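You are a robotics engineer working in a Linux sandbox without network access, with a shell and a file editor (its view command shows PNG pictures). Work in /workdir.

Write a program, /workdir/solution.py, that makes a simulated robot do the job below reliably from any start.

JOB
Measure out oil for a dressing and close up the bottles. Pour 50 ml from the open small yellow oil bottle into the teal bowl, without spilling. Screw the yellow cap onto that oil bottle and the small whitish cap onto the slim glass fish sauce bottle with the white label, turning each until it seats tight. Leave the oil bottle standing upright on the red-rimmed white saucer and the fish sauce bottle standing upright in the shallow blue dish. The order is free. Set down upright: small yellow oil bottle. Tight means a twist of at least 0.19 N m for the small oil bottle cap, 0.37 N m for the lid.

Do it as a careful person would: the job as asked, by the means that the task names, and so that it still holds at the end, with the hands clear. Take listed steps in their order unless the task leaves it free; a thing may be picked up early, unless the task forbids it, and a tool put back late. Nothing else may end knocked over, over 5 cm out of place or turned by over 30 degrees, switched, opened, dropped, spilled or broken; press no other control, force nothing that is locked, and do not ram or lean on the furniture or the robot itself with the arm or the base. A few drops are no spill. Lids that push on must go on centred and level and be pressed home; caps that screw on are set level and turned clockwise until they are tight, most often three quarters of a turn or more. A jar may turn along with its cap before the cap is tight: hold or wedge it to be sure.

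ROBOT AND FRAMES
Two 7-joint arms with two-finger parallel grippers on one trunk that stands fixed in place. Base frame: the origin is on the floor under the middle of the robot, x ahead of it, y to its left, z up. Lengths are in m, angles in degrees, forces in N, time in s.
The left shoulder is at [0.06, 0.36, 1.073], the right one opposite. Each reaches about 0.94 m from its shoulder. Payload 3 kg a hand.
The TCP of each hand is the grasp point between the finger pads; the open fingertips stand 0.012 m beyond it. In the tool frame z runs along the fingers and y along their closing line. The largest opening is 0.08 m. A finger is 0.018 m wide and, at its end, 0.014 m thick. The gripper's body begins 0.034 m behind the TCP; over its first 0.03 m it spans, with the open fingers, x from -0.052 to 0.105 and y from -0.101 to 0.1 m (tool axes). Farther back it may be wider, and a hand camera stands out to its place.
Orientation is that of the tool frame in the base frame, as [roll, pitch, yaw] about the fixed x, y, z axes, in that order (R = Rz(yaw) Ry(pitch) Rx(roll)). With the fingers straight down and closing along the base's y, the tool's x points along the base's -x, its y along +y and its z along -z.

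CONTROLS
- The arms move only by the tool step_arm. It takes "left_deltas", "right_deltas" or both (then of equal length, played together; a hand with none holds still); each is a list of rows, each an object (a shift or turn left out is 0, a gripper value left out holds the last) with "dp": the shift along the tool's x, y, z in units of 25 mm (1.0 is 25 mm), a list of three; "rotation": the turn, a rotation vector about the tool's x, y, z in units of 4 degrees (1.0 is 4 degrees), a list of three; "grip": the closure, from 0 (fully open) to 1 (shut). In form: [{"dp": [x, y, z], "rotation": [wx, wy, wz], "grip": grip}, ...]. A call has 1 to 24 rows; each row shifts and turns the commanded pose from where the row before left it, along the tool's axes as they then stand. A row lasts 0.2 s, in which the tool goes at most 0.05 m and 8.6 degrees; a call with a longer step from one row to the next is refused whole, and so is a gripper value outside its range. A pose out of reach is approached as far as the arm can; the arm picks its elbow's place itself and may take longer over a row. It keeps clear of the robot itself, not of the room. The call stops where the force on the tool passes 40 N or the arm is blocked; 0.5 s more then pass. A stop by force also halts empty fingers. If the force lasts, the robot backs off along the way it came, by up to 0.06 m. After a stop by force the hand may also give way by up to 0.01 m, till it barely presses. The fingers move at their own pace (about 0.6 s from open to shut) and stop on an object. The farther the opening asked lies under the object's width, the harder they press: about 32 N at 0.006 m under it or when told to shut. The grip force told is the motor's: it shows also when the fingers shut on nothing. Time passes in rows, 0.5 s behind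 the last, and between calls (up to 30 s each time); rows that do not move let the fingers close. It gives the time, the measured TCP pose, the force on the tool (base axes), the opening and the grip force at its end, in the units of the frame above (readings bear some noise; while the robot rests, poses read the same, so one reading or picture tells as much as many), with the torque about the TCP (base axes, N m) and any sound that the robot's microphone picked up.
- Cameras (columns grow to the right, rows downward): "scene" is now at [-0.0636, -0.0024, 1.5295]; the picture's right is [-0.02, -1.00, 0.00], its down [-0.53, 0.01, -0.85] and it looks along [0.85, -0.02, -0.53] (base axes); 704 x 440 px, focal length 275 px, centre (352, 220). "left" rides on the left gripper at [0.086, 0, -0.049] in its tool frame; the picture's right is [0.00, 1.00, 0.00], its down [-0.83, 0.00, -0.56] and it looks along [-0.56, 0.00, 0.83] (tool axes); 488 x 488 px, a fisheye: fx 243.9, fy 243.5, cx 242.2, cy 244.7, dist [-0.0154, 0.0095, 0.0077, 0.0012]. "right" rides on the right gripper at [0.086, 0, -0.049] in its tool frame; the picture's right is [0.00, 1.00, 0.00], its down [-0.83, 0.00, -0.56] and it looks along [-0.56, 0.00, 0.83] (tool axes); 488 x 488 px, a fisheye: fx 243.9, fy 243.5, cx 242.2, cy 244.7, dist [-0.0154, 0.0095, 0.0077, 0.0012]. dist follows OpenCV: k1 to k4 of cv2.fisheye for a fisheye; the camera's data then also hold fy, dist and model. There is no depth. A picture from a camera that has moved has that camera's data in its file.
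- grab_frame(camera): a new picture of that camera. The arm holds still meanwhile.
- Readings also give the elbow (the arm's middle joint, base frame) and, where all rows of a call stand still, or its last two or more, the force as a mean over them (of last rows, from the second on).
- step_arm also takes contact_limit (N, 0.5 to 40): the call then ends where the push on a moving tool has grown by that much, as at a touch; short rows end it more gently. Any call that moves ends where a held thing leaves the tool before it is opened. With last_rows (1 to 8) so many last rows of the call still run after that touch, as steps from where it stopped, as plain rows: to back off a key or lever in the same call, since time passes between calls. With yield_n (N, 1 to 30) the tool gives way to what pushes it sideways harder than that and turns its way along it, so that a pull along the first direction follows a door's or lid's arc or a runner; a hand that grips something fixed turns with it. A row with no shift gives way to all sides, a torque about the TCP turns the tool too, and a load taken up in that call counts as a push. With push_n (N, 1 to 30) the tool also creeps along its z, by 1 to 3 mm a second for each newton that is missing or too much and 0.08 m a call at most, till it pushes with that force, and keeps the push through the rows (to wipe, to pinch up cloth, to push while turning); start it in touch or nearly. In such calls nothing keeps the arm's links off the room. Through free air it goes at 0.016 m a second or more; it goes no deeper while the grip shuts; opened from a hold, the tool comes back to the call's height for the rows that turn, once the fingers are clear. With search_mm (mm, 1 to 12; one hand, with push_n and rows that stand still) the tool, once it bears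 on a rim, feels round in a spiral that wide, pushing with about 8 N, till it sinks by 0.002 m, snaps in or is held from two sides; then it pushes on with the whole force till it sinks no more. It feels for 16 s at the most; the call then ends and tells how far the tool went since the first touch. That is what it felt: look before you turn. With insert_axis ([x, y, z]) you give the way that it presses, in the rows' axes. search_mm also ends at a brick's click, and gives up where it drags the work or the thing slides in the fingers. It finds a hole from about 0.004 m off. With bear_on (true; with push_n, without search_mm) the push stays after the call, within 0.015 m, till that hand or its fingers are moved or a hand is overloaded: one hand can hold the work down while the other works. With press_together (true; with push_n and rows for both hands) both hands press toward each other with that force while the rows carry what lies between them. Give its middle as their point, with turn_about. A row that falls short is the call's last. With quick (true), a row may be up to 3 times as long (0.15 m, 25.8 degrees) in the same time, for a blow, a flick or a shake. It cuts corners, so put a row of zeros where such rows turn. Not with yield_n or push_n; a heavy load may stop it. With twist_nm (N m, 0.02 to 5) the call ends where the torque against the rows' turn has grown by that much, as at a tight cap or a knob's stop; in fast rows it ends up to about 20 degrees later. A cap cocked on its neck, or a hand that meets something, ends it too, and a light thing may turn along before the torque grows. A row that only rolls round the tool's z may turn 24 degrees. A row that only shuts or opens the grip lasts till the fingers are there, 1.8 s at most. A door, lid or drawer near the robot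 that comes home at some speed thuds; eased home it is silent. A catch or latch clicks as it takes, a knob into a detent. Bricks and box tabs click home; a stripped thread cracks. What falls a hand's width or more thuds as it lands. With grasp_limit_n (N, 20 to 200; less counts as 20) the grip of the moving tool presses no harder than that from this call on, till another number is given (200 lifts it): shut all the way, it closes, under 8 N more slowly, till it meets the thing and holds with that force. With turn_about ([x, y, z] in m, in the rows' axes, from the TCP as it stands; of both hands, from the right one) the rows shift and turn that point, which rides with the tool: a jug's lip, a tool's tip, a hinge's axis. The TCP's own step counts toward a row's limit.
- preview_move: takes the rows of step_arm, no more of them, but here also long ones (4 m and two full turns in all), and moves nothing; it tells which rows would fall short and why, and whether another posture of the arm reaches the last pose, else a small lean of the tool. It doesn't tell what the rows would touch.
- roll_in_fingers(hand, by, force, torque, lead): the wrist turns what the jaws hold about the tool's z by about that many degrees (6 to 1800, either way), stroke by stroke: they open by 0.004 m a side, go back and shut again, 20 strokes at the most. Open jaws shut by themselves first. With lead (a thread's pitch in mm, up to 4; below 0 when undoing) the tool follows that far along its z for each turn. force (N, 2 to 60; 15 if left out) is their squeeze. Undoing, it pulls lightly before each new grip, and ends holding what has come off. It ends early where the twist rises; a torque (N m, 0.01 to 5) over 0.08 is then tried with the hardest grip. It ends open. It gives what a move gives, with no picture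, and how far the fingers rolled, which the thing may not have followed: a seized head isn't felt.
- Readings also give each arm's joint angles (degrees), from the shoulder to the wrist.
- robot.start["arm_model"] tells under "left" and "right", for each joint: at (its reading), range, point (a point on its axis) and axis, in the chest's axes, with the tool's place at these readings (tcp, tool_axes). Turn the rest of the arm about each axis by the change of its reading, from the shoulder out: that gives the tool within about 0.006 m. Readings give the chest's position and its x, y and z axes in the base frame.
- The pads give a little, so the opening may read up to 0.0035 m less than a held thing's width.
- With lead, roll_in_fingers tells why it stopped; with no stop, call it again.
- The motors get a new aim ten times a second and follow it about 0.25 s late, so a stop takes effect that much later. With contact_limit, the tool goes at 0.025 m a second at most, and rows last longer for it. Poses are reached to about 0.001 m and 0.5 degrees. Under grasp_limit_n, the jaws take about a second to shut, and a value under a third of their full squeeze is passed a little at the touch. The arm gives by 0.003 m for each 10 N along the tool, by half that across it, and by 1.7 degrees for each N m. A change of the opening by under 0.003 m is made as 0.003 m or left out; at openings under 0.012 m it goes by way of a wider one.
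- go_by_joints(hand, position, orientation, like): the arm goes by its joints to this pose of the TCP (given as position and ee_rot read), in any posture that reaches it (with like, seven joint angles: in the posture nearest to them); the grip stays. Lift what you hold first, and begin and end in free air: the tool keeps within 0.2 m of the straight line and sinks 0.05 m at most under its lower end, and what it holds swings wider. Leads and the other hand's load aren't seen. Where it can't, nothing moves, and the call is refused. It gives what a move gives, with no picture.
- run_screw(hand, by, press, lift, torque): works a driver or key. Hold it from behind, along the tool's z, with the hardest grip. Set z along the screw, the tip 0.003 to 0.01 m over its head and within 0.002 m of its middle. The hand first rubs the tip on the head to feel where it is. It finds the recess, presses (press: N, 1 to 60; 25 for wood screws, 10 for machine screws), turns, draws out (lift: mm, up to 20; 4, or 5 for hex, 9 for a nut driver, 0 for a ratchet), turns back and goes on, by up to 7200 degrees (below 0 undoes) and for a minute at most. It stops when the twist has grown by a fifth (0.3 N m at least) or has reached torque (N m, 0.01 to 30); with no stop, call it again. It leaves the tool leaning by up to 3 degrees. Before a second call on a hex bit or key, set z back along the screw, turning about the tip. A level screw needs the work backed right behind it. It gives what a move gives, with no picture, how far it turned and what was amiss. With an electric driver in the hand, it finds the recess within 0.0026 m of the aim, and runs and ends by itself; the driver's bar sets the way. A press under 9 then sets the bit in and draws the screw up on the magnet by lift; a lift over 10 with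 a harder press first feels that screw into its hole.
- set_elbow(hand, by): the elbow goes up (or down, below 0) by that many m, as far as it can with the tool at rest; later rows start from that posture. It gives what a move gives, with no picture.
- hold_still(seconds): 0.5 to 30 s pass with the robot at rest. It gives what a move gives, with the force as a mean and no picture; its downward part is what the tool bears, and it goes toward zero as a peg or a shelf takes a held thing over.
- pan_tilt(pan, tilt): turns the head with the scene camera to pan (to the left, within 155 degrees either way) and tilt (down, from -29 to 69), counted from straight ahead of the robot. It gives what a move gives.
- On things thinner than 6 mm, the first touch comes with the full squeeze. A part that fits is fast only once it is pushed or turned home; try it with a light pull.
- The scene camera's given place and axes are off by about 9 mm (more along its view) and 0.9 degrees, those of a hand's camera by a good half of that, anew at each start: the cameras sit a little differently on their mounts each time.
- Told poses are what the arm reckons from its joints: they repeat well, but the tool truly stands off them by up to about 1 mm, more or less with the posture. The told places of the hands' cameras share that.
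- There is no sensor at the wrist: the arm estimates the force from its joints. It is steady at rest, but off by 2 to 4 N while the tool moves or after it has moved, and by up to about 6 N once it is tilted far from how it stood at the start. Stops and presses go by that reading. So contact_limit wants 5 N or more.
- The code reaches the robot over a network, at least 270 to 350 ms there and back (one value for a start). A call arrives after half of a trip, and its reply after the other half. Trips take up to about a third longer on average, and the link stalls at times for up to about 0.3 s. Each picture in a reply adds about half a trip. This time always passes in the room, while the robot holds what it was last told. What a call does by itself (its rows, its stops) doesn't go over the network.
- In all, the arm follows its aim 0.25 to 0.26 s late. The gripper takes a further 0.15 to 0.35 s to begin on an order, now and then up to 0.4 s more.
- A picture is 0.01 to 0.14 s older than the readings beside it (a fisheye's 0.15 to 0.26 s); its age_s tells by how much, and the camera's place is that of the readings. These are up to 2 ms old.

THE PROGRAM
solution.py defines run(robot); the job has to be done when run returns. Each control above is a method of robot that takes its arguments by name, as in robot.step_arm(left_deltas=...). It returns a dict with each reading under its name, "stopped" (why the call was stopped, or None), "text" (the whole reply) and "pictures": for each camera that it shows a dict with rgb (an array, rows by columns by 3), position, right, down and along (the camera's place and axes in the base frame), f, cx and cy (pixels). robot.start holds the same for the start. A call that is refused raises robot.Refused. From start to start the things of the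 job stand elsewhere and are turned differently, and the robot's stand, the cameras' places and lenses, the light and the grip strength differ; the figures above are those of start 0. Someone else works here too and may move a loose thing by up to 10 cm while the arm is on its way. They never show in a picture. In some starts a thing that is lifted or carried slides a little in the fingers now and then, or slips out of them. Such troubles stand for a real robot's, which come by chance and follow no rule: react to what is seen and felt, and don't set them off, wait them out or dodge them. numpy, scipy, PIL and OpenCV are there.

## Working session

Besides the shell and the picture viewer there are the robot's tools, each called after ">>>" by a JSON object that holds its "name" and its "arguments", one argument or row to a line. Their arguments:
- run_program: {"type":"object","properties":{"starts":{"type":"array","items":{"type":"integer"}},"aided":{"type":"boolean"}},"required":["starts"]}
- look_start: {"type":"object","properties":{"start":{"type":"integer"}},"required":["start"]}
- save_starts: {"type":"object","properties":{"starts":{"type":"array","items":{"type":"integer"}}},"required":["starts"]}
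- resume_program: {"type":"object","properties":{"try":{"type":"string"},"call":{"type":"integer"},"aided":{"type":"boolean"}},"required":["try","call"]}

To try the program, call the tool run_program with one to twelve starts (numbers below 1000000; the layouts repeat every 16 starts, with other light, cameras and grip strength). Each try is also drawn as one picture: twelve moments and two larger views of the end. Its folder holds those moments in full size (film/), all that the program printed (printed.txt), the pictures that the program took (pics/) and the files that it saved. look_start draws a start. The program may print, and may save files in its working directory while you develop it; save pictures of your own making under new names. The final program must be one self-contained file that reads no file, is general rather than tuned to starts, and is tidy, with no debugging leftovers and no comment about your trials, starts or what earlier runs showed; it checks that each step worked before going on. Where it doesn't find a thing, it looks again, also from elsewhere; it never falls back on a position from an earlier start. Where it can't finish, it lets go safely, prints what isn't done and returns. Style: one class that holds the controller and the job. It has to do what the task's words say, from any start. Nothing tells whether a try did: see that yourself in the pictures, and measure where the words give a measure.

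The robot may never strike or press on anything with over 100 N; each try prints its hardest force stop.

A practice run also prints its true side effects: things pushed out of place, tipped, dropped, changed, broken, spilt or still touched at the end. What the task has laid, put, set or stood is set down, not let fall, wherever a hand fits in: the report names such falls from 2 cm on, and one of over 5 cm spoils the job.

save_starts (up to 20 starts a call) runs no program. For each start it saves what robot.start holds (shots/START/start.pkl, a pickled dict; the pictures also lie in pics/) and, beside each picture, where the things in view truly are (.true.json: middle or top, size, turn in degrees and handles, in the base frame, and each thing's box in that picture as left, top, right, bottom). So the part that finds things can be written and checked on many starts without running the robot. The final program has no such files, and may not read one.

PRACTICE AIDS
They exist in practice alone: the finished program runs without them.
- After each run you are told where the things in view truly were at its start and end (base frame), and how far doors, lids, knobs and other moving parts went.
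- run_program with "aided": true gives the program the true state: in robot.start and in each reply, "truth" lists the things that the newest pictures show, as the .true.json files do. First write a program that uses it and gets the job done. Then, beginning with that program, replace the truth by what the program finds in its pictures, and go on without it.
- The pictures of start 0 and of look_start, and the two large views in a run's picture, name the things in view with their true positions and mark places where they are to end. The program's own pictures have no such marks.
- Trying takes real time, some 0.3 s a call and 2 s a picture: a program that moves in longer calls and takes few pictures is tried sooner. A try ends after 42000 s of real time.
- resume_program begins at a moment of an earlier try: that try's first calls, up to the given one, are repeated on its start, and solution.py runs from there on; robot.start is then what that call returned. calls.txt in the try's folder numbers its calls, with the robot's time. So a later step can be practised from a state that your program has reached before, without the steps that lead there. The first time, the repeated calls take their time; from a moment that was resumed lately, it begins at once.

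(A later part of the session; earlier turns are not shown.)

```bash
cd /workdir && cat src/g_ctl.py src/e_arm.py src/d_oil.py
```

```text
    # ------------------------------------------------------------ controller

    def call(self, control, **arguments):
        try:
            reply = getattr(self.robot, control)(**arguments)
        except self.robot.Refused as refusal:
            raise RuntimeError(f"{control} was refused: {refusal}") from None
        self.state.update(reply)
        return reply

    def pose(self, hand):
        tool = Rotation.from_euler("xyz", self.state[hand + "_ee_rot"], degrees=True).as_matrix()
        return np.array(self.state[hand + "_position"]), tool

    def angles(self, hand):
        return np.array(self.state[hand + "_joint angles"])

    def opening(self, hand):
        return self.state[hand + "_gripper_width"]

    def follow(self, hand, poses, **options):
        """Leads a hand through poses, one to a row. Returns why it was stopped, or None."""
        for first in range(0, len(poses), 24):
            path = [self.pose(hand)] + poses[first:first + 24]
            rows = [dict(dp=(a[1].T @ (b[0] - a[0]) / 0.025).tolist(), rotation=(turn_between(a[1], b[1]) / 4).tolist())
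                    for a, b in zip(path, path[1:])]
            stopped = self.call("step_arm", **{hand + "_deltas": rows}, **options)["stopped"]
            if stopped:
                return stopped
        return None

    def legs(self, hand, poses, step, angle):
        """The way from where a hand is through the poses, in steps of at most that length and angle."""
        path = []
        for a, b in zip([self.pose(hand)] + poses, poses):
            size = max(np.linalg.norm(b[0] - a[0]) / step, np.linalg.norm(turn_between(a[1], b[1])) / angle)
            path += between(a, b, max(1, int(np.ceil(size))))
        return path

    def off_by(self, hand, pose):
        """How far a hand is from a pose; a degree counts as 2 mm."""
        position, tool = self.pose(hand)
        return max(np.linalg.norm(position - pose[0]), 0.002 * np.linalg.norm(turn_between(tool, pose[1])))

    def move(self, hand, poses, step=0.035, angle=7.5):
        """Moves a hand through free air along the poses, and checks that it got there with what it holds."""
        stopped = self.follow(hand, self.legs(hand, poses, step, angle))
        if not stopped and self.off_by(hand, poses[-1]) > 0.002:
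            stopped = self.follow(hand, self.legs(hand, poses[-1:], step, angle))
        self.check_hold(hand)
        if stopped or self.off_by(hand, poses[-1]) > 0.006:
            raise RuntimeError(f"the {hand} hand didn't get where it should: {stopped or 'out of reach'}")

    def move_back(self, hand, way, step):
        """Takes a hand back to the start of a way, from wherever along it the hand is."""
        fine = spaced(way, 4)
        passed = (int(np.argmin([self.off_by(hand, pose) for pose in fine])) + 3) // 4
        self.move(hand, way[:max(passed, 1)][::-1], step)

    def lower(self, hand, z, force):
        """Lowers a hand slowly to a height, or till it bears on something with that force. Returns its height."""
        for _ in range(4):
            position, tool = self.pose(hand)
            self.follow(hand, self.legs(hand, [(at_height(position, z), tool)], 0.002, 1), contact_limit=force)
            reached = self.pose(hand)[0][2]
            if reached < z + 0.009 or reached > position[2] - 0.002:
                break
        return reached

    def roll(self, hand, angle, step, **options):
        """Rolls a hand clockwise about its fingers. Returns how far it went, and why it was stopped or None."""
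        count, before = max(1, int(np.ceil(abs(angle) / step))), self.angles(hand)[6]
        rows = [dict(rotation=[0.0, 0.0, float(angle / count / 4)])] * count
        stopped = self.call("step_arm", **{hand + "_deltas": rows}, **options)["stopped"]
        return np.copysign(self.angles(hand)[6] - before, angle), stopped

    def swing(self, hand, angles):
        """Takes an arm by its joints to another posture."""
        self.ways_out[hand] = []
        tcp, tool, _, _ = forward(self.arms[hand], angles[None])
        with warnings.catch_warnings():
            warnings.simplefilter("ignore")      # level fingers lie on the Euler angles' pole
            orientation = Rotation.from_matrix(tool[0]).as_euler("xyz", degrees=True)
        stopped = self.call("go_by_joints", hand=hand, position=tcp[0].tolist(), orientation=orientation.tolist(),
                            like=angles.tolist())["stopped"]
        if stopped:
            raise RuntimeError(f"the {hand} arm was stopped: {stopped}")

    def open(self, hand, width=0.08):
        """Opens a hand; off a bottle in stages, so that no pad drags it along."""
        stages = self.opening(hand) + np.array([0.004, 0.009, 0.016, 0.028] if self.holding[hand] in CAP else [])
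        self.call("step_arm", **{hand + "_deltas": [dict(grip=1 - float(w) / 0.08) for w in (*stages[stages < width], width)]})
        self.holding[hand] = None

    def grip(self, hand, name, height=0.0):
        """Shuts a hand on a thing at a height, and checks that it is about as wide there as it should be."""
        width = 2 * np.interp(height, *SHAPES[name])
        closure = 1 - (width - SQUEEZE) / 0.08 if name == "oil" else 1.0
        self.call("step_arm", **{hand + "_deltas": [dict(grip=float(closure)), {}, {}]}, grasp_limit_n=GRIP_FORCE[name])
        if not 0.72 * width < self.opening(hand) < width + 0.005 or self.state[hand + "_finger_force"] < 5:
            raise RuntimeError(f"the {hand} hand missed the {TITLE[name]}")
        self.holding[hand] = name

    def check_hold(self, hand):
        """Checks that a hand still has what it took; if not, the thing has to be looked for below."""
        name = self.holding[hand]
        if name and (self.opening(hand) < 0.015 or self.state[hand + "_finger_force"] < 3):
            position, tool = self.pose(hand)
            below = at_height(position, COUNTER)
            self.open(hand)
            self.places[name] = below
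            self.missing.add(name)
            self.ways_out[hand] = (self.side_way(hand, below, heading_of(tool[:, 2]), position[2] - COUNTER) if name in CAP
                                   else self.top_way(hand, position, tool))
            raise RuntimeError(f"the {TITLE[name]} slipped out of the {hand} hand")

    def withdraw(self):
        """Lets go and takes the hands to rest, one that works from above first."""
        for hand in sorted(self.ways_out, key=lambda hand: self.pose(hand)[1][2, 2]):
            position, tool = self.pose(hand)
            width = 0.08 if tool[2, 2] > -0.7 else 2 * RADIUS[self.holding[hand] or "oil cap"] + 0.01
            if self.holding[hand] or self.opening(hand) < width - 0.01:
                self.open(hand, width)
            way = [pose for pose in self.ways_out[hand] if pose[0][2] > position[2] - 0.02]
            if way:
                self.move(hand, [(at_height(place, max(place[2], position[2])), axes) for place, axes in way])
            self.swing(hand, self.rests[hand])
            if self.opening(hand) < 0.075:
                self.open(hand)
            del self.ways_out[hand]
# ---------------------------------------------------------------- the arms

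# The hand as balls in the tool frame (x, y, z, radius): fingers, body, camera, wrist.
HAND_BALLS = np.array(
    [[0, y, z, 0.011] for y in (-0.048, 0.048) for z in (-0.004, -0.024)]
    + [[0, y, z, 0.03] for y in (-0.074, -0.037, 0, 0.037, 0.074) for z in (-0.062, -0.085)]
    + [[-0.025, 0, -0.061, 0.027], [0.09, 0, -0.064, 0.024], [0.055, 0, -0.085, 0.02]]
    + [[0, 0, z, 0.048] for z in (-0.125, -0.165, -0.207, -0.25)])
WRIST_BALLS = len(HAND_BALLS) - 4
TRUNK_BALLS = np.array([[0, 0, z, 0.16] for z in (0.9, 1.05, 1.2, 1.35, 1.5)])
WOUND_BACK = {"left": 80, "right": 170}          # heading, from the arm's own, that leaves 250 degrees clockwise
NO_PLAN = dict(rating=-1.0, cost=9.0)
DOWN_POSTURE = np.array([0, 20, 0, 90, 0, 70, -45], float)
SIDE_POSTURES = np.array([[0, 30, 0, 100, 115, 60, 35], [0, 30, 0, 100, -115, 60, -35]], float)


def arm_model(start, hand):
    """An arm's joints and tool in the base frame, at the joint angles given with them."""
    model = {key: np.array(value, float) for key, value in start["arm_model"][hand].items()
             if key in ("at", "range", "point", "axis", "tcp", "tool_axes")}
    chest, axes = np.array(start["chest position"]), np.array(start["chest axes"])
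    tool = Rotation.from_matrix((model["tool_axes"] @ axes).T).as_matrix()
    return dict(model, point=chest + model["point"] @ axes, axis=unit(model["axis"] @ axes),
                tcp=chest + model["tcp"] @ axes, tool_axes=tool)


def forward(model, angles):
    """TCP, tool axes and the joints' points and axes for rows of joint angles."""
    lean, shift = np.tile(np.eye(3), (len(angles), 1, 1)), np.zeros((len(angles), 3))
    points, axes = [], []
    for point, axis, change in zip(model["point"], model["axis"], (angles - model["at"]).T):
        points.append(lean @ point + shift)
        axes.append(lean @ axis)
        lean = lean @ turn(change[:, None] * axis)
        shift = points[-1] - lean @ point
    return lean @ model["tcp"] + shift, lean @ model["tool_axes"], np.stack(points, 1), np.stack(axes, 1)


def inverse(model, angles, positions, tools, steps, swivel=1.0):
    """Joint angles near the given ones for tool poses, and the degrees left to the joints' limits (-1: not reached)."""
    low, high = model["range"].T
    low = np.maximum(low, [-999, -999, -999, 28, -999, -10, -999])       # no straight elbow, no folded wrist
    freedom = np.array([1, 1, swivel, 1, 1, 1, 1])
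    for step in range(steps + 1):
        tcp, tool, points, axes = forward(model, angles)
        twist = Rotation.from_matrix(tools @ tool.transpose(0, 2, 1)).as_rotvec()
        error = np.hstack([positions - tcp, 0.3 * twist])
        reached = np.linalg.norm(error, axis=1) < 0.001
        if step == steps or reached.all():
            break
        slopes = np.concatenate([np.cross(axes, tcp[:, None] - points), 0.3 * axes], 2) * freedom[:, None]
        change = (slopes @ np.linalg.solve(slopes.transpose(0, 2, 1) @ slopes + 2e-4 * np.eye(6), error[..., None]))[..., 0]
        change *= 0.4 / np.maximum(abs(change).max(1, keepdims=True), 0.4)
        angles = np.clip(angles + np.degrees(change) * freedom, low, high)
    return angles, np.where(reached, np.minimum(angles - low, high - angles).min(1), -1.0)


def carried(balls, tcp, tool):
    """Balls of the tool frame in the base frame, for rows of tool poses."""
    centres = tcp[:, None] + balls[:, :3] @ tool.transpose(0, 2, 1)
    return np.concatenate([centres, np.broadcast_to(balls[:, 3:], centres.shape[:2] + (1,))], 2)


def arm_balls(model, angles):
    """Hand, forearm and upper arm as balls, for rows of joint angles."""
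    tcp, tool, points, _ = forward(model, angles)
    shoulder, elbow, wrist = points[:, 1:2], points[:, 3:4], points[:, 4:5]
    centres = np.concatenate([wrist + np.linspace(0, 1, 6)[:, None] * (elbow - wrist), (shoulder + elbow) / 2], 1)
    radii = np.broadcast_to(np.array([0.075, 0.085, 0.08, 0.08, 0.09, 0.09, 0.09])[:, None], centres.shape[:2] + (1,))
    return np.concatenate([carried(HAND_BALLS, tcp, tool), np.concatenate([centres, radii], 2)], 1)


def standing_balls(name, foot):
    """A standing bottle as balls."""
    heights = np.linspace(0.65 * RADIUS[name], HEIGHT[name] - 0.01, 10)
    return np.column_stack([foot + heights[:, None] * UP, np.interp(heights, *SHAPES[name])])


def bottle_balls(name):
    """A carried bottle as balls in the tool frame."""
    return standing_balls(name, -CARRY_AT[name] * UP)[:, [2, 1, 0, 3]]


def room_to_things(balls, places):
    """Least distance from each row of balls to things that stand at these places."""
    room = np.ones(len(balls))
    for name, foot in places.items():
        beside = np.linalg.norm(balls[..., :2] - foot[:2], axis=-1)
        for top, radius in zip(*SHAPES[name]):
            apart = np.hypot(np.maximum(beside - radius, 0), np.maximum(balls[..., 2] - foot[2] - top, 0))
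            room = np.minimum(room, (apart - balls[..., 3]).min(1))
    return room


def room_to_balls(balls, others):
    """Least distance from each row of balls to other balls."""
    apart = cdist(balls[..., :3].reshape(-1, 3), others[:, :3]) - others[:, 3]
    return (apart.min(1).reshape(balls.shape[:2]) - balls[..., 3]).min(1)


def worth(plan):
    """A plan's rating, less what speaks against it; the first bit of room counts most."""
    return 2 * np.sqrt(plan["rating"]) - plan["cost"] if plan["rating"] > 0 else -9.0


def best_of(plans):
    return max(plans, key=worth, default=NO_PLAN)


def rated(plans, *ratings):
    """The plans with their ratings lowered to the least of further ones."""
    return [dict(plan, rating=min(plan["rating"], *more)) for plan, *more in zip(plans, *ratings)]
def bore(height):
    """Inner radius of the oil bottle at a height."""
    return np.interp(height, *SHAPES["oil"]) - 0.0018


def oil_volume(level):
    """Millilitres in the upright oil bottle that is filled to a level."""
    return float(np.pi * np.mean(bore(np.linspace(0.002, level, 200)) ** 2) * (level - 0.002) * 1e6)


def kept_volume(tilt, head):
    """Millilitres in the tilted oil bottle when the oil stands so high over its lip."""
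    heights = np.linspace(0.002, HEIGHT["oil"], 300)
    radius, tilt = bore(heights), np.radians(np.atleast_1d(tilt))[:, None]
    surface = radius[-1] - (HEIGHT["oil"] - heights) / np.tan(tilt) - np.atleast_1d(head)[:, None] / np.sin(tilt)
    x = np.clip(surface / radius, -1, 1)
    return np.mean(radius ** 2 * (np.arccos(x) - x * np.sqrt(1 - x * x)), 1) * np.ptp(heights) * 1e6


def brim_tilt(volume, head=0.0):
    """Tilt in degrees at which so much oil stands that high over the bottle's lip."""
    tilts = np.arange(105.0, 40.0, -0.5)
    return float(np.interp(volume, kept_volume(tilts, head), tilts))


def outflow(volume, tilts):
    """Millilitres that run over the lip, as over a weir, while the bottle takes these tilts, one to a row."""
    heads, left = np.linspace(0, 0.03, 16), volume
    for tilt in np.interp(np.arange(0, len(tilts) - 1, 0.5), np.arange(len(tilts)), tilts):
        head = np.interp(left, kept_volume(tilt, heads), heads)
        left -= 0.69 * (max(head - 0.0025, 0) / 0.005) ** 2.18
    return volume - left


def dip_tilts(volume, amount):
    """Tilts, one to a row, that let an amount out of a bottle with this volume; no oil runs at the first and last."""
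    brim, steep = brim_tilt(volume), brim_tilt(volume, 0.012)

    def tilts(top, rows):
        return np.r_[np.linspace(brim - 8, top, 6), [top] * rows, top - np.array([3, 7, 11, 14])]

    rows = next((rows for rows in range(2, 15) if outflow(volume, tilts(steep, rows)) >= amount), 15)
    tops = np.linspace(brim, steep + 2, 24)
    return tilts(np.interp(amount, [outflow(volume, tilts(top, rows)) for top in tops], tops), rows)


def oil_level(pic, foot):
    """Height of the oil in the standing bottle, from the dark far rim of its surface, and that rim's contrast."""
    levels = np.arange(0.05, min(0.21, pic["position"][2] - foot[2]), 0.0001)
    radial = ring(np.zeros(3), 1.0, heading_of(foot - pic["position"]) + np.linspace(-70, 70, 61))[0]
    wall = foot + levels[:, None, None] * UP + bore(levels)[:, None, None] * radial
    dark = cv2.blur(sample(pic["dark"], project(pic, wall)), (5, 1))
    over_above = dark - np.max([np.roll(dark, -k, 0) for k in range(20, 60, 5)], 0)
    over_below = dark - np.roll(dark, 25, 0)
    contrast = np.quantile(over_above + np.minimum(over_above, over_below), 0.33, axis=1)
    rim = 25 + contrast[25:-60].argmax()
    near = np.arange(rim - 5, rim + 25)
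    fall = np.median(dark[near - 4] - dark[near + 4], 1)
    weight = np.clip(fall - 0.6 * fall.max(), 1e-9, None)
    return float(weight @ levels[near] / weight.sum()), float(contrast[rim])


def oil_bottle_in_hand(pic, height):
    """Foot and axis, in the tool frame, of the oil bottle that was gripped at a height, and the share of its outline found."""
    heights = np.r_[np.arange(0.135, 0.167, 0.002), np.arange(0.174, 0.206, 0.002)]

    def lie(x):
        axis = unit(np.array([0.1, x[0], x[1]]))
        return np.array([0.0, x[2], x[3]]) - (height + x[4]) * axis, axis

    def outline(x):
        return flanks(SHAPES["oil"], *lie(x), pic["position"], heights)

    x, share = fit_outline(pic, pic["yellow"], outline, [0, 0, 0, 0.003, 0], (24, 12, 6, 3), 0.1)
    return *lie(x), share


def pouring_pose(bowl, heading, direction, tilt):
    """Pose of a hand with this heading that tilts the oil bottle along a direction, to over the bowl."""
    lean = turn(tilt * towards(direction + 90))
    cos, sin = np.cos(np.radians(tilt)), np.sin(np.radians(tilt))
    reach = HEIGHT["oil"] - CARRY_AT["oil"]
    mouth = bowl - (0.018 + reach * (1 - sin)) * towards(direction)
    mouth += max(0.028 + HEIGHT["oil"] * cos + RADIUS["oil"] * sin, HEIGHT["bowl"] + 0.039) * UP
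    position, axes = side_pose(np.zeros(3), heading, -reach)
    return mouth + lean @ position, lean @ axes
```

```bash
cd /workdir && cat src/b_fit.py src/c_find.py dev/tail.py dev/sub.py
```

```text
def flanks(profile, foot, axis, eye, heights):
    """Points and outward normals on the two side outlines of a turned shape as seen from eye."""
    radius = np.interp(heights, *profile)
    slope = (np.interp(heights + 0.001, *profile) - np.interp(heights - 0.001, *profile)) / 0.002
    rise = (eye - foot) @ axis
    out = eye - foot - rise * axis
    far = np.linalg.norm(out)
    cos = np.clip((radius + slope * (rise - heights)) / far, -0.98, 0.98)[:, None]
    across = np.sqrt(1 - cos ** 2) * np.cross(axis, out / far)
    radial = np.vstack([cos * out / far + across, cos * out / far - across])
    heights, radius, slope = (np.tile(a, 2)[:, None] for a in (heights, radius, slope))
    return foot + heights * axis + radius * radial, unit(radial - slope * axis)


def ring(centre, radius, angles):
    """Points and outward normals on a level circle, at angles in degrees."""
    radial = np.column_stack([np.cos(np.radians(angles)), np.sin(np.radians(angles)), 0 * angles])
    return centre + radius * radial, radial


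def fit_outline(pic, layer, outline, start, reach, floor):
    """Fits outline(x) -> (points, normals) to the places where a layer drops off outward.

    Edges are sought within the given reaches in pixels, one after the other; a drop below floor
    is no edge. Returns x and the share of the outline that lies on an edge.
    """
    start = np.asarray(start, float)
    x, share = start, 0.0
    for pixels in reach:
        points, normals = outline(x)
        at = project(pic, points)
        way = unit(project(pic, points + 0.0003 * normals) - at)
        steps = np.arange(-pixels - 1.5, pixels + 1.6, 0.25)
        values = sample(layer, at[:, None] + steps[:, None] * way[:, None])
        drop = values[:, :-12] - values[:, 12:]
        steps = steps[6:-6]
        peak = np.argmax(drop * (1 - 0.3 * (steps / pixels) ** 2), 1)
        height = drop[np.arange(len(peak)), peak]
        weight = np.clip(drop - 0.6 * height[:, None], 1e-9, None) * (abs(steps - steps[peak, None]) <= 2)
        edge = at + way * ((weight @ steps) / weight.sum(1))[:, None]
        shown = sample(pic["shown"], edge) > 0.5
        seen = shown & (height > floor)
        if seen.sum() < 2 * len(x) + 2:
            return x, 0.0

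        def misfit(v):
            off = ((project(pic, outline(v)[0]) - edge) * way).sum(1)
            return np.r_[off[seen], (v - start) * 5]

        result = least_squares(misfit, x, loss="cauchy", f_scale=max(0.6, pixels / 5), x_scale=0.001)
        x, share = result.x, np.sum(abs(result.fun[:seen.sum()]) < 1.5) / max(shown.sum(), 0.65 * len(shown))
    return x, share
def ramp(value, low, high):
    return np.clip((value - low) / (high - low), 0, 1)


def shown_area(pic):
    """Where a picture shows the room, and not the lens's border or the gripper's body."""
    rows, cols = np.indices(pic["rgb"].shape[:2])
    shown = (cols > 3) & (cols < cols.max() - 3) & (rows > 3) & (rows < rows.max() - 3)
    if "dist" in pic:
        shown &= np.hypot(cols - pic["cx"], rows - pic["cy"]) < 262
        shown &= rows < 425 - 0.0011 * (cols - pic["cx"]) ** 2
    return shown


def colour_cast(pic):
    """A camera's colour cast, from the plain tones in a wide view of the kitchen."""
    rgb = cv2.GaussianBlur(pic["rgb"].astype(np.float32), (0, 0), 1.0)[shown_area(pic)] + 4
    cast = np.ones(3)
    for _ in range(3):
        even = rgb / cast
        plain = rgb[(even.min(1) > 0.62 * even.max(1)) & (rgb.min(1) > 60) & (rgb.max(1) < 240)]
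        if len(plain) > 2000:
            cast = np.median(plain / plain.mean(1, keepdims=True), 0) / [1.04, 1.0, 0.96]
    return cast.astype(np.float32)


def with_layers(pic, cast):
    """Adds to a picture one image per colour of interest, and where it shows the room at all."""
    rgb = (cv2.GaussianBlur(pic["rgb"].astype(np.float32), (0, 0), 0.7) + 4) / cast
    r, g, b = np.moveaxis(rgb, 2, 0)
    yellow = (np.minimum(r, g) - b) / np.maximum(r, g)
    red = (r - g) / r
    light = np.log(rgb.min(2))
    window = 2 * int(np.clip(14 / (pic["position"][2] - COUNTER), 25, 100)) + 1
    plain = ramp(rgb.min(2) / rgb.max(2), 0.6, 0.75)

    def over_around(layer):
        return layer - cv2.medianBlur(np.clip(64 * layer - 128, 0, 255).astype(np.uint8), window) / np.float32(64) - 2

    pale = ramp(over_around(light), 0.03, 0.3) * plain
    paper = ramp(over_around(light - 3 * np.clip((r - b) / r, 0, 0.25)), 0.12, 0.4) * plain
    brown = ramp(red, 0.16, 0.27) * ramp((g - b) / r, 0.06, 0.11) * ramp(yellow, 0.45, 0.3)
    crimson = ramp(red, 0.38, 0.5) * ramp(yellow, 0.2, 0.12)
    rim = cv2.morphologyEx(red, cv2.MORPH_TOPHAT, np.ones((7, 7), np.uint8))
    layers = dict(
        yellow=yellow, red=red, light=light, pale=pale, dark=-0.3 * np.log(r) - 0.7 * np.log(g),
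        cream=yellow - 2 * red + 0.2 * light,
        oil=ramp(yellow, 0.25, 0.5),
        teal=ramp((g - r) / g, 0.12, 0.4) * ramp((b - g) / g, 0.25, 0.1) * ramp(b / g, 0.55, 0.75),
        blue=ramp((b - r) / b, 0.15, 0.45) * ramp((b - g) / b, 0.08, 0.22),
        rim=ramp(cv2.dilate(rim, np.ones((3, 3), np.uint8)), 0.04, 0.2),
        body=np.max([pale, paper, brown, crimson], 0),
        streak=ramp(cv2.dilate(cv2.morphologyEx(light, cv2.MORPH_TOPHAT, np.ones((13, 13), np.uint8)), None), 0.1, 0.4),
        shown=shown_area(pic).astype(np.float32))
    return dict(pic, **layers)


def without(pic, balls):
    """A picture in which the parts that these balls cover count as not shown."""
    shown = pic["shown"].copy()
    circle = ring(np.zeros(3), 1.0, np.arange(0, 360, 20))[0][:, :2]
    for ball in balls:
        sight = ball[:3] - pic["position"]
        if sight @ pic["axes"][2] > 1.5 * ball[3] and unit(sight) @ pic["axes"][2] > 0.2:
            across = unit(np.cross(sight, pic["axes"][0]))
            outline = ball[:3] + ball[3] * circle @ [across, np.cross(unit(sight), across)]
            cv2.fillConvexPoly(shown, np.round(project(pic, outline)).astype(np.int32), 0.0)
    return dict(pic, shown=shown)


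def pattern(name):
    """What marks a thing: (layer, weight, points as [sideways, away from the viewer, up])."""
    radius, height = RADIUS[name], HEIGHT[name]

    def disc(r, z, count=12):
        return ring(z * UP, r, np.arange(count) * 360 / count + 10)[0]

    def upright(sideways, heights):
        return np.array([[s, 0, z] for s in sideways for z in heights])

    if name in ("bowl", "dish"):
        layer = "teal" if name == "bowl" else "blue"
        inside = np.vstack([disc(radius - 0.007, height), disc(0.03, height, 6)])
        outside = np.vstack([disc(radius + 0.009, height)[:6], disc(radius + 0.009, 0.5 * height)[[6, 11]]])
        return [(layer, 1, inside), (layer, -1, outside)]
    if name == "saucer":
        return [("rim", 0.9, disc(radius - 0.001, height, 20)),
                ("rim", -0.45, disc(radius - 0.022, height)), ("rim", -0.45, disc(radius + 0.022, height)),
                ("pale", 0.5, disc(radius - 0.012, 0.7 * height)), ("pale", -0.6, disc(radius + 0.012, 0.7 * height))]
    if name == "oil":
        return [("oil", 0.6, upright([-0.025, 0.025], [0.02, 0.06, 0.1, 0.15])),
                ("oil", -0.8, upright([-0.047, 0.047], [0.02, 0.06, 0.1, 0.15])),
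                ("oil", 0.25, disc(0.022, 0)[7:11]), ("oil", -0.4, disc(0.047, 0)[7:11]),
                ("oil", 0.15, upright([0], [0.2, 0.238])), ("oil", -0.2, upright([-0.028, 0.028], [0.235]))]
    if name == "sauce":
        heights = [0.012, 0.024, 0.036, 0.048, 0.06]
        label = np.vstack([upright([-0.012, 0.012], heights) - [0, 0.017, 0], upright([0], heights) - [0, radius, 0]])
        return [("body", 0.8, label), ("body", -1, upright([-0.033, 0.033], heights)),
                ("body", -0.3, disc(0.034, 0)[7:11]), ("body", -0.2, upright([-0.005, 0.005], [0.1, 0.11, 0.12])),
                ("streak", 0.4, disc(COLLAR, 0.15)[6:]), ("streak", -0.4, upright([-0.026, 0.026], [0.14, 0.155]))]
    layer = "oil" if name == "oil cap" else "pale"
    inside = np.vstack([disc(0.55 * radius, height, 6), upright([-0.5 * radius, 0.5 * radius], [0.003])])
    outside = np.vstack([disc(radius + 0.009, height)[:6], disc(radius + 0.009, 0)[6:]])
    return [(layer, 1, inside), (layer, -1.5, outside)]


def likeness(pic, name, feet):
    """How well a thing standing at each of these places matches a picture, and how fully it is in view (0 to 1)."""
    away = unit((feet - pic["position"]) * [1, 1, 0])
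    axes = np.stack([np.cross(away, UP), away, np.broadcast_to(UP, away.shape)], 1)
    score, shown = 0, []
    for layer, weight, points in pattern(name):
        pixels = project(pic, feet[:, None] + points @ axes)
        seen = sample(pic["shown"], pixels)
        score = score + weight * (sample(pic[layer], pixels) * seen + 0.3 * (1 - seen)).mean(1)
        shown.append(seen)
    return score, ramp(np.hstack(shown).mean(1), 0.6, 0.95)


def grid_around(place, reach, step):
    """Places on a level grid, up to a distance from a place."""
    span = step * np.arange(-int(reach / step), int(reach / step) + 1)
    grid = np.stack(np.meshgrid(span, span, [0.0]), -1).reshape(-1, 3)
    return place + grid[np.linalg.norm(grid, axis=1) <= reach]


def fit_place(pic, name, foot):
    """The foot of a thing from its outline in a close view, and the share of that outline that was found."""
    if name == "sauce":
        return fit_glass_bottle(pic, foot)
    eye, radius, height = pic["position"], RADIUS[name], HEIGHT[name]
    away = heading_of(foot - eye)

    def outline(x):
        base = np.r_[x, foot[2]]
        if name == "oil":
            heights = np.r_[np.arange(0.02, 0.166, 0.004), np.arange(0.176, 0.216, 0.004)]
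            return flanks((SHAPES["oil"][0], np.add(SHAPES["oil"][1], 0.0004)), base, UP, eye, heights)
        if name == "saucer":
            return ring(base + height * UP, radius - 0.003, np.arange(0, 360, 6))
        if name in ("bowl", "dish"):
            return ring(base + (height - 0.001) * UP, radius, away + np.arange(-100, 101, 4))
        parts = [ring(base + (height - 0.001) * UP, radius - 0.0005, away + np.arange(-80, 81, 8)),
                 ring(base, radius, away + np.arange(100, 261, 8)),
                 flanks(SHAPES[name], base, UP, eye, np.linspace(0.002, height - 0.002, 6))]
        return tuple(np.vstack(part) for part in zip(*parts))

    layer, floor = {"oil": ("yellow", 0.1), "oil cap": ("yellow", 0.1), "sauce cap": ("cream", 0.04),
                    "saucer": ("light", 0.15), "bowl": ("teal", 0.3), "dish": ("blue", 0.3)}[name]
    pixels = np.clip(0.007 * pic["f"] / np.linalg.norm(foot + height / 2 * UP - eye), 5, 16)
    x, share = fit_outline(pic, pic[layer], outline, foot[:2], (pixels, 5, 3), floor)
    return np.r_[x, foot[2]], share


def fit_glass_bottle(pic, foot):
    """The foot of the fish sauce bottle from the edges of its glass and its collar or cap, and how clear these are."""
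    eye = pic["position"]
    front = heading_of(eye - foot) + np.linspace(-60, 60, 13)

    def arc(height, radius, angles, way):
        return ring(foot + height * UP, radius, angles)[0], np.tile(way * UP, (len(angles), 1))

    def band(top, angles):
        return [flanks(([0, 1], [COLLAR, COLLAR]), foot, UP, eye, np.linspace(0.1487, top - 0.001, 10)),
                arc(0.148, COLLAR, front, -1), arc(top, COLLAR, angles, 1)]

    glass = [flanks(SHAPES["sauce"], foot, UP, eye, np.arange(0.01, 0.14, 0.004)), arc(0.009, RADIUS["sauce"], front, -1)]

    def steps(parts, shifts):
        points, normals = (np.vstack(part) for part in zip(*parts))
        way = 1.3 * unit(project(pic, points + 0.0003 * normals) - project(pic, points))
        at = project(pic, points + shifts[:, None])
        seen = sample(pic["shown"], at)
        return [(sample(pic[layer], at - way) - sample(pic[layer], at + way)) * seen for layer in ("light", "yellow")]

    def clarity(shifts):
        bright = [np.tanh((light + 2 * abs(yellow)) / 0.3).mean(1)
                  for light, yellow in (steps(band(0.1527, front), shifts), steps(band(0.1705, front + 180), shifts))]
        light, yellow = steps(glass, shifts)
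        return np.maximum(*bright) + np.tanh(np.hypot(light, 2 * yellow) / 0.2).mean(1)

    coarse = grid_around(np.zeros(3), 0.012, 0.0008)
    scores = clarity(coarse)
    fine = grid_around(coarse[scores.argmax()], 0.001, 0.0002)
    best = clarity(fine)
    return foot + fine[best.argmax()], float(best.max() - np.median(scores))


def neck_shift(pic, name, foot):
    """How far a bottle's thread, seen from above, lies to the side of where it is expected."""
    eye, top, radius = pic["position"], HEIGHT[name], SHAPES[name][1][-1]
    parts = [flanks(([0, 1], [radius + 0.0004] * 2), foot, UP, eye, top - np.linspace(0.002, 0.012, 10)),
             ring(foot + (top - 0.001) * UP, radius - 0.0003, heading_of(foot - eye) + np.r_[-90:-29:10, 30:91:10])]
    points, normals = (np.vstack(part) for part in zip(*parts))
    shifts = np.arange(-0.007, 0.0071, 0.0001)[:, None] * unit(np.cross(UP, foot - eye))
    pixels = project(pic, shifts[:, None, None] + points + np.arange(-0.002, 0.0026, 0.0005)[:, None, None] * normals)
    if name == "oil":
        change = -np.diff(sample(pic["yellow"], pixels), axis=1)
    else:
        change = np.tanh(abs(np.diff(sample(pic["light"], pixels), axis=1)) / 0.12)
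    return shifts[np.argmax(change.mean(2) @ [0.2, 0.2, 0.6, 1, 1, 0, -1, -1, -1])]


def cap_slide(pic, cap):
    """How far a cap has slid down in the fingers, from a picture that is placed in the tool frame."""
    around = np.arange(-60, 61, 6)
    points = np.vstack([ring(CAP_GRIP * UP, RADIUS[cap], around)[0],
                        ring((CAP_GRIP - HEIGHT[cap]) * UP, RADIUS[cap] - 0.001, 180 + around)[0]])
    slides = np.arange(-0.003, 0.011, 0.0002)
    pixels = project(pic, points + slides[:, None, None] * UP)
    light, yellow = (sample(pic[layer], pixels + [0, 1.3]) - sample(pic[layer], pixels - [0, 1.3]) for layer in ("dark", "yellow"))
    return float(slides[np.tanh(np.hypot(light, 2 * yellow) / 0.2).mean(1).argmax()])


def find_edge(pics, behind):
    """The worktop's front edge, before the given places: its inward direction and its distance."""
    middle = np.mean(behind, 0)
    offsets, sideways = np.arange(-0.42, 0, 0.003), np.linspace(-0.3, 0.3, 41)

    def strength(heading):
        line = middle + offsets[:, None, None] * towards(heading) + sideways[:, None] * towards(heading + 90)
        rows = []
        for pic in pics:
            pixels = project(pic, line)
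            seen = sample(pic["shown"], pixels) > 0.9
            colour = np.stack([sample(pic["light"], pixels), 3 * sample(pic["yellow"], pixels)])
            step = (np.roll(colour, 1, 1) - np.roll(colour, -1, 1)) * (np.roll(seen, 1, 0) & np.roll(seen, -1, 0))
            rows.append(np.linalg.norm(np.clip(step, -0.3, 0.3).mean(2), axis=0))
        total = np.mean([cv2.dilate(row[:, None], np.ones((3, 1)))[:, 0] for row in rows], 0)
        total[[0, 1, -2, -1]] = 0
        return total * (offsets < np.min((behind - middle) @ towards(heading)) - 0.02)

    heading = max(heading_of(middle) + np.arange(-45, 46), key=lambda h: np.sort(strength(h))[-12:].sum())
    profile = strength(heading)
    last = np.flatnonzero(profile > 0.45 * profile.max())[-1]
    return towards(heading), float(middle @ towards(heading) + offsets[last] - 0.006)


import time,os,sys,traceback,pickle
np.set_printoptions(precision=4,suppress=True,linewidth=200,legacy='1.25')
NT={'small oil bottle':'oil','small oil bottle cap':'oil cap','cheese bowl':'bowl','saucer':'saucer','fish sauce bottle':'sauce','lid':'sauce cap','shallow dish':'dish'}
_fit_place,_neck_shift,_oil_level,_in_hand=fit_place,neck_shift,oil_level,oil_bottle_in_hand
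SURVEY_ONLY=False
class Dev(Job):
    def __init__(s,robot):
        s.n=0; s.T={}; s.last={}; s.t0=time.time(); super().__init__(robot); s.note_truth(robot.start)
    def note_truth(s,r):
        for t in r.get('truth') or []:
            if t['name'] in NT:
                k=NT[t['name']]; old=s.T.get(k); s.T[k]=t; h=[h for h in HANDS if s.holding[h]==k]
                if h:
                    p,R=s.pose(h[0]); print('    INHAND',k,(R.T@(t['centre']-p)*1000).round(),t.get('tilt'),'%.1f'%np.degrees(np.arccos(np.clip(abs(R[2,0 if k in CAP else 2]),0,1))))
                elif old and (np.linalg.norm(np.subtract(old['centre'],t['centre']))>0.004 or abs((old.get('tilt') or 0)-(t.get('tilt') or 0))>3): print('    TRUTH MOVED',k,old['centre'],t['centre'],t.get('tilt'))
    def err(s,k,p=None):
        p=s.places[k] if p is None else p
        return ((p-s.T[k]['centre'])[:2]*1000).round(1) if k in s.T else p[:2]
    def call(s,control,**k):
        t0=time.time()
        try: r=super().call(control,**k)
        except RuntimeError as e: print('REFUSED',e); raise
        s.n+=1
        if control=='grab_frame':
            print(s.n,'pic',k['camera']); s.note_truth(r)
            with open('views.pkl','ab') as f: pickle.dump(dict({a:b for a,b in vars(s).items() if a not in ('robot','state')},camera=k['camera'],stack=[x.name for x in traceback.extract_stack()[-8:]],state={a:b for a,b in s.state.items() if a.startswith(('left_','right_'))}),f)
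            return r
        if s.state['t']>1500: raise KeyboardInterrupt
        h=k.get('hand') or ('left' if 'left_deltas' in k else 'right' if 'right_deltas' in k else None)
        extra=[l for l in r['text'].split('\n') if not l.startswith(('left_','right_','chest','head','t:','stops so far')) and 'joints allow' not in l]
        o={a:b for a,b in k.items() if a not in ('left_deltas','right_deltas','hand','position','orientation','like')}
        for hh in ([h] if h else HANDS):
            g=lambda x:s.state[hh+'_'+x]
            print(s.n,control[:5],hh[0],'t%.1f w%.0f'%(s.state['t'],time.time()-t0),g('position'),'F',g('force'),'Tz',g('torque')[2],s.state[OTHER[hh]+'_torque'][2],'g',g('gripper_width'),g('finger_force'),'q',[round(x) for x in g('joint angles')],o or '','STOP '+r['stopped'][:150] if r['stopped'] else '','EXTRA %s'%extra if extra else '')
        return r
    def match(s,name,pics,feet):
        sc,iv=super().match(name,pics,feet); i=sc.argmax(); far=np.linalg.norm(feet-feet[i],axis=1)>0.04
        near=np.linalg.norm(feet-s.places.get(name,feet[i]),axis=1)<0.013
        s.last[name]='%s %.2f%s'%(name,sc[near].max(initial=0),'' if iv[near].all() else '?')+('' if near[i] else '<%.2f@%.0f'%(sc[i],1000*gap(feet[i],s.places[name])))+('/%.2f'%sc[far].max() if len(feet)>5000 else '')
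        return sc,iv
    def track(s,pics):
        s.last={}; r=super().track(pics); print('  TRACK',*s.last.values(),r if any(r) else '',sep=' | '); return r
    def search(s,pics):
        s.last={}; super().search(pics); print('  SEARCH',*[v+' '+str(s.err(k) if k in s.places else None) for k,v in s.last.items()],sep=' | ')
    def next_step(s):
        pickle.dump({k:v for k,v in vars(s).items() if k not in ('robot','state')},open('plan%d.pkl'%s.n,'wb'))
        t0=time.process_time(); st=super().next_step(); p=st.args[1]
        print('STEP',st.func.__name__,st.args[0],st.args[2:],'t%.0f w%.0f plan %.0fs'%(s.state['t'],time.time()-s.t0,time.process_time()-t0),{k:(round(float(v),2) if not isinstance(v,str) else v) for k,v in {**p,**p.get('grip',{})}.items() if np.isscalar(v)},*[f'{k}{s.err(k)}' for k in s.places if s.T])
        return st
    def survey(s):
        s.rounds=getattr(s,'rounds',[])+[len(s.to_do)]
        if s.rounds.count(len(s.to_do))>5: raise KeyboardInterrupt
        super().survey()
        if SURVEY_ONLY: s.peek(); raise KeyboardInterrupt
    def gauge(s,*a):
        d=s.last_dip; v=super().gauge(*a); print('GAUGE %.1f poured %.1f gain %.2f'%(v,s.poured,s.flow_gain),d); return v
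    def roll(s,hand,angle,step,**k):
        r=super().roll(hand,angle,step,**k)
        if k: print('  ROLL %.0f z %.4f'%(r[0],s.pose(hand)[0][2]),(r[1] or '')[-60:])
        return r
def fit_place(pic,name,foot):
    f,sh=_fit_place(pic,name,foot)
    if sys._getframe(1).f_code.co_name!='refine' and sys._getframe(2).f_code.co_name!='refine': print('  FIT',name,J.err(name,f),'%.2f'%sh)
    return f,sh
def neck_shift(pic,name,foot):
    d=_neck_shift(pic,name,foot); print('  NECK',name,(d[:2]*1000).round(1),J.err(name,foot+d)); return d
def oil_level(pic,foot):
    r=_oil_level(pic,foot); print('  LEVEL %.4f %.2f'%r); return r
def oil_bottle_in_hand(pic,height):
    r=_in_hand(pic,height); print('  LIE',((r[0]+0.17*r[1])*1000).round(1),r[1].round(3),'%.2f'%r[2]); return r
def run(robot):
    global J
    so=sys.stdout; sys.stdout=open('log.txt','w',buffering=1)
    try:
        J=Dev(robot); J.run()
    except KeyboardInterrupt: print('ABORT')
    except Exception: traceback.print_exc(file=sys.stdout); print('CRASH',file=so)
    print('END t%.0f w%.0f'%(J.state['t'],time.time()-J.t0)); sys.stdout=so; print('%.0f'%J.poured,*[a+b for a,b in J.to_do if not SURVEY_ONLY])
def sub(f,a,b,c=1):
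    f='/workdir/'+(f if '/' in f else 'src/'+f); t=open(f).read(); assert a in t,(f,a); open(f,'w').write(t.replace(a,b) if c==0 else t.replace(a,b,c))
def fn(f,name,new):
    "replace a whole function"
    import re
    f='/workdir/src/'+f; t=open(f).read(); m=re.search(r'^( *)def %s\('%name,t,re.M); ind=m[1]
    e=re.search(r'\n\n+(?=%s\S|\S)'%ind,t[m.start():]); end=m.start()+e.start() if e else len(t.rstrip('\n'))
    open(f,'w').write(t[:m.start()]+new.strip('\n')+t[end:] if new else t[:m.start()]+t[end:].lstrip('\n'))
```

```bash
cd /workdir/dev && cat replay.py t29.py t30.py t15.py par.sh sum.sh ctx.sh; ls; ls ../runs | tail -30
```

```text
from common import *
import types,os
from devjob import TN
LAY=pickle.load(open('/workdir/dev/layouts.pkl','rb'))
def true_places(l):
    P,n,dist=LAY[l%16]; P=dict(P); T={}; side=np.cross(UP,n)
    for q in (l%16,l%16+16): T.update(shot(q)[1])
    for k in TN:
        if TN[k] in T: P[k]=at_height(T[TN[k]]['centre'],COUNTER)
    if 'lid' not in T: P['sauce cap']=P['oil cap']-0.039*n-0.33*side
    return P
def records(run):
    out=[]
    with open(f'/workdir/runs/{run}/views.pkl','rb') as f:
        try:
            while 1: out.append(pickle.load(f))
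        except EOFError: pass
    fs=sorted((f for f in glob.glob(f'/workdir/runs/{run}/pics/*.png') if '/000_' not in f),key=lambda f:int(os.path.basename(f).split('_')[0]))
    for r,f in zip(out,fs): r['file']=f
    return out
def job_at(r):
    j=Job.__new__(Job); vars(j).update({k:(v.copy() if hasattr(v,'copy') else v) for k,v in r.items()}); return j
def pic_of(r):
    j=job_at(r); j.call=lambda *a,**k:{'pictures':{r['camera']:loadpic(r['file'])}}; return j.view(r['camera'])
from replay import *
# search for each thing afresh in every survey of a run
def surveys(run):
    R=[r for r in records(run) if r['stack'][-4:-2]==['survey','views'] or r['stack'][-5:-3]==['survey','views']]
    return [R[i:i+3] for i in range(0,len(R)-2,3)]
if __name__=='__main__':
  for run in sys.argv[1:]:
    out=[]
    for R in surveys(run)[:9]:
        j=job_at(R[-1]); name='sauce'
        if ('stand',name) not in j.to_do: continue
        pics=[pic_of(r) for r in R]; true=j.places.pop(name); j.missing={name}; m=j.match
        def match(name,pics,feet,*a):
            res=m(name,pics,feet,*a); sc=res[0]; near=np.linalg.norm((feet-true)[:,:2],axis=1)<0.03
            out.append('%s%.2f/%.2f'%('c' if name in j.caps_on else '',sc[near].max(),sc[~near].max())); return res
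        j.match=match; j.search(pics)
    print(run,' '.join(out).replace('0.','.'),flush=True)
from replay import *
# first survey margins, without and with the scene picture
for run in sys.argv[1:]:
    R=records(run); first=[r for r in R[:6] if 'survey' in r['stack'] and 'peek' not in r['stack']]; j=job_at(R[len(first)]); out=[]
    hand=[pic_of(r) for r in first if r['camera']!='scene']; sc=[pic_of(dict(first[-1],scene_turn=j.scene_turn))]
    for name in ('sauce','sauce cap'):
      for pics in (hand,hand+sc,hand+sc*3):
        j=job_at(R[len(first)]); true=true_places(int(run.split('start')[1]))[name]
        for k in ('sauce cap','oil cap',name): j.places.pop(k,0)
        if name!='sauce': j.places['sauce']=true_places(int(run.split('start')[1]))['sauce']
        j.missing={name}; m=j.match
        def match(name,pics,feet,*a):
            res=m(name,pics,feet,*a); s=res[0]; near=np.linalg.norm((feet-true)[:,:2],axis=1)<0.035
            out.append('%.2f/%.2f'%(s[near].max(),s[~near].max())); return res
        j.match=match; j.search(pics)
      out.append('|')
    print(run[:3],run[9:],' '.join(out).replace('0.','.'),flush=True)
from common import *
import time,types
LAY=pickle.load(open('/workdir/dev/layouts.pkl','rb'))
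def mkjob(l):
    d,T=shot(l%16); P,n,dist=LAY[l%16]; side=np.cross(UP,n); P={k:v.copy() for k,v in P.items()}
    u0=P['oil cap']@side
    P['sauce cap']=(dist+0.067)*n+(u0-0.33)*side+COUNTER*UP
    if l>=16:
        r=np.random.default_rng(l); k=list(SHAPES)[r.integers(7)]; p0=P[k]
        while 1:
            P[k]=p0+r.uniform(.04,.1)*towards(r.uniform(0,360))
            if all(gap(P[a],P[k])>RADIUS[a]+RADIUS[k]+0.02 for a in P if a!=k) and RADIUS[k]<P[k]@n-dist<max(0.3-RADIUS[k],p0@n-dist) and P[k]@side>u0-0.57+RADIUS[k]: break
    j=Job(types.SimpleNamespace(start=d)); j.places=P; j.inward=n; j.edge=dist; j.missing=set(); j.choose_rests(); j.what=k if l>=16 else ''; return j
def play(j,stop=99):
    line=''
    for k in range(min(stop,14)):
        if not j.to_do: break
        try: p=j.next_step()
        except RuntimeError: line+=' FAIL '+str([a+b for a,b in j.to_do]); break
        f=p['step'].__name__; name=p['name']; n=''.join(w[0] for w in name.split()); r=' %s %.2f'%(p['hand'][0],p['rating'])
        if f=='pour': line+='|pour'+r; j.to_do.remove(('pour',name))
        elif f=='cap': line+=f"|cap {n}"+r; j.to_do.remove(('cap',name)); del j.places[CAP[name]]; j.caps_on.add(name)
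        else:
            line+=f"|{'put' if p.get('onto') else 'MV'} {n}"+r; j.places[name]=p['target']
            if p.get('onto'): j.to_do.remove(('stand',name)); j.places[name]=p['target']+.004*UP
            elif name in CAP and ('stand',name) not in j.to_do: j.to_do.append(('stand',name))
    return line.replace('0.','.')
if __name__=='__main__':
  for l in map(int,sys.argv[1:]):
    j=mkjob(l); t0=time.time(); print(l,j.what+play(j),'%.0fs'%(time.time()-t0),flush=True)
#!/bin/bash
# par.sh script args... : two processes
s=$1; shift; a=(); b=(); i=0; for x in "$@"; do if ((i%2)); then b+=($x); else a+=($x); fi; ((i++)); done
export OMP_NUM_THREADS=1 OPENBLAS_NUM_THREADS=1
python $s "${a[@]}" > /tmp/a.txt 2>&1 & python $s "${b[@]}" > /tmp/b.txt 2>&1; wait; cat /tmp/a.txt /tmp/b.txt
#!/bin/bash
# sum.sh run starts...
r=$1; shift
for s in "$@"; do echo -n "== $s: "; grep -h 'STEP\|Trouble\|GAUGE\|ROLL\|heard\|END\|ABORT\|REFUSED\|Error\|held thing' /workdir/runs/${r}_start$s/log.txt | sed -E "s/.*heard: ([a-z ,]*).*/HEARD \1/; s/.*held thing.*/LEFT-TOOL/; s/'//g; s/STEP (.*) t([0-9]+) w.*rating: ([0-9.]+).*/\n \1 t\2 r\3/; s/ \(\)//; s/GAUGE ([0-9.]+) poured ([0-9.-]+).*/G\2/; s/ *ROLL (-?[0-9]+) z [0-9.]+ *$/R\1/; s/ *ROLL (-?[0-9]+) z .*/R\1!/; s/Trouble: /T:/; s/fish sauce bottle/sauce/; s/ where it.*//" | cut -c1-90 | tr '\n' '|' | sed 's/||/\n/g; s/|/ /g'; echo; done
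#!/bin/bash
# ctx.sh run pattern before after [nth]
grep -v ' pic ' /workdir/runs/$1/log.txt | uniq | sed -E "s/ Tz [^g]*g/ g/; s/ q \[[^]]*\]//; s/STOP.*hand\): the (force|torque|held|arm).*/STOP \1/; s/step_ //; s/ w[0-9]+//; s/[][',{}]//g; s/ +/ /g; s/([ -])0\./\1./g" | { [ -z "$TR" ] && grep -v 'TRACK[^(]*$' || cat; } > /tmp/ctx.txt
n=$(grep -n "$2" /tmp/ctx.txt | sed -n "${5:-1}p" | cut -d: -f1); sed -n "$((n-$3>0?n-$3:1)),$((n+$4))p" /tmp/ctx.txt | cut -c1-200
__pycache__
cam.py
common.py
ctx.sh
devjob.py
kin.py
layouts.pkl
lg.sh
lib.py
mont.py
padfit.py
par.sh
replay.py
sub.py
sum.sh
t1.py
t10.py
t11.py
t12.py
t13.py
t14.py
t15.py
t16.py
t17.py
t18.py
t19.py
t2.py
t20.py
t21.py
t22.py
t23.py
t24.py
t25.py
t26.py
t27.py
t28.py
t29.py
t3.py
t30.py
t31.py
t32.py
t33.py
t4.py
t5.py
t6.py
t7.py
t8.py
t9.py
tail.py
tz.py
vol.py
x.py
010_start6
010_start7
010_start71
011_start4
011_start6
012_start11
012_start12
012_start13
012_start15
012_start17
012_start19
012_start2
012_start21
012_start24
012_start26
012_start30
012_start4
013_start0
013_start1
013_start12
013_start14
013_start2
013_start3
013_start4
013_start5
013_start6
013_start7
013_start8
013_start9
014_start4
```

```bash
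cd /workdir/dev && cat t31.py; cat common.py | head -40; cat t27.py
```

```text
from common import *
D=pickle.load(open('/tmp/g.pkl','rb'))
def prof(pic,foot,v):
    step=0.0001; rgb=cv2.GaussianBlur(pic["rgb"].astype(np.float32), (0, 0), 0.7) + 4
    levels = np.arange(0.05, min(0.21, pic["position"][2] - foot[2]), step)
    radial = ring(np.zeros(3), 1.0, heading_of(foot - pic["position"]) + np.linspace(-v['span'], v['span'], 61))[0]
    px=project(pic, foot + levels[:, None, None] * UP + bore(levels)[:, None, None] * radial)
    d=sample(-np.log(rgb[...,0])*v['r']-np.log(rgb[...,1])*(1-v['r']),px)
    d=cv2.blur(d,(5,1))
    above=np.max([np.roll(d,-k,0) for k in range(*v['ab'],5)],0); below=np.roll(d,25,0)
    c=np.quantile(d-above+v['ridge']*np.minimum(d-below,d-above),v['q'],axis=1); c[-60:]=c[:25]=0
    return levels,c
base=dict(span=55,r=1,ab=(20,60),q=.35,ridge=0)
ref=None
for ch in (dict(r=.3,span=70,ridge=1,q=.3),{},dict(r=.5),dict(r=0),dict(r=.5,span=70),dict(r=.5,span=70,q=.25),dict(r=.5,span=70,q=.25,ridge=1),dict(r=.5,span=70,q=.35,ridge=1),dict(r=.5,span=70,q=.25,ridge=1,ab=(15,45)),dict(r=.5,span=70,q=.25,ridge=2,ab=(20,45)),dict(r=.3,span=70,q=.25,ridge=1,ab=(20,45))):
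    v=dict(base,**ch); P=[prof(p,f,v) for s,k,p,f in D]
    if ref is None: ref=[l[c.argmax()] for l,c in P]; print([round(x*1000,1) for x,d in zip(ref,D) if d[0]==5])
    M=np.array([(c[abs(l-t)<.002].max(),c[abs(l-t)>.003].max()) for (l,c),t in zip(P,ref)]); o=np.argsort(-M[:,1]/M[:,0])[:4]
    print(ch,'min true %.3f max false %.3f'%(M[:,0].min(),M[:,1].max()),[(D[i][0],D[i][1],round(float(M[i,1]/M[i,0]),2)) for i in o])
import sys,glob,json,pickle,re,numpy as np,cv2
np.set_printoptions(precision=4,suppress=True,linewidth=200)
src=''.join(open(f).read()+'\n' for f in sorted(glob.glob('/workdir/src/[a-z]_*.py')))
exec(compile(src,'/tmp/all_src.py','exec'))
import linecache; linecache.cache['/tmp/all_src.py']=(len(src),None,src.splitlines(True),'/tmp/all_src.py')
from cam import loadpic,save
def shot(s):
    d=pickle.load(open(f'/workdir/shots/{s}/start.pkl','rb'))
    T={}
    for c in ('scene','left','right'):
        for t in json.load(open(f'/workdir/shots/{s}/pics/000_{c}.true.json'))['things']: T[t['name']]=t
    return d,T
def grid_show(ims,cols,f='/tmp/m.png'):
    H=max(i.shape[0] for i in ims);W=max(i.shape[1] for i in ims)
    out=np.zeros(((len(ims)+cols-1)//cols*H,cols*W,3),np.uint8)
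    for k,i in enumerate(ims):
        if i.ndim==2: i=np.dstack([i]*3)
        out[k//cols*H:k//cols*H+i.shape[0],k%cols*W:k%cols*W+i.shape[1]]=i
    cv2.imwrite(f,out[:,:,::-1])
from replay import *
# close sauce pictures
def close(run,name='sauce'):
    out=[]
    for r in records(run):
        if 'locate' in r['stack'] and name in r['T'] and 'pick_cap' not in r['stack'] and gap(r['places'][name],r['state'][r['camera']+'_position'])<0.105:
            r['true']=np.array(r['T'][name]['centre'])-HEIGHT[name]/2*UP; r['run']=run; out.append(r)
    return out
if __name__=='__main__':
  ims=[]
  for s in sys.argv[1:]:
    out=[]
    for r in close('013_start'+s):
        pic=pic_of(r); f,sh=fit_place(pic,'sauce',r['places']['sauce']); c='sauce' in r['caps_on']
        out.append('%s%s%.0f,%.0f %.2f'%('c' if c else '','d' if r['true'][2]>0.922 else '',*(1000*(f-r['true']))[:2],sh))
        if sh<0.5 and (not ims or last!=s): ims.append(pic['rgb'][40:400,142:342]); last=s
    print(s,' | '.join(out))
  grid_show(ims,8)
```

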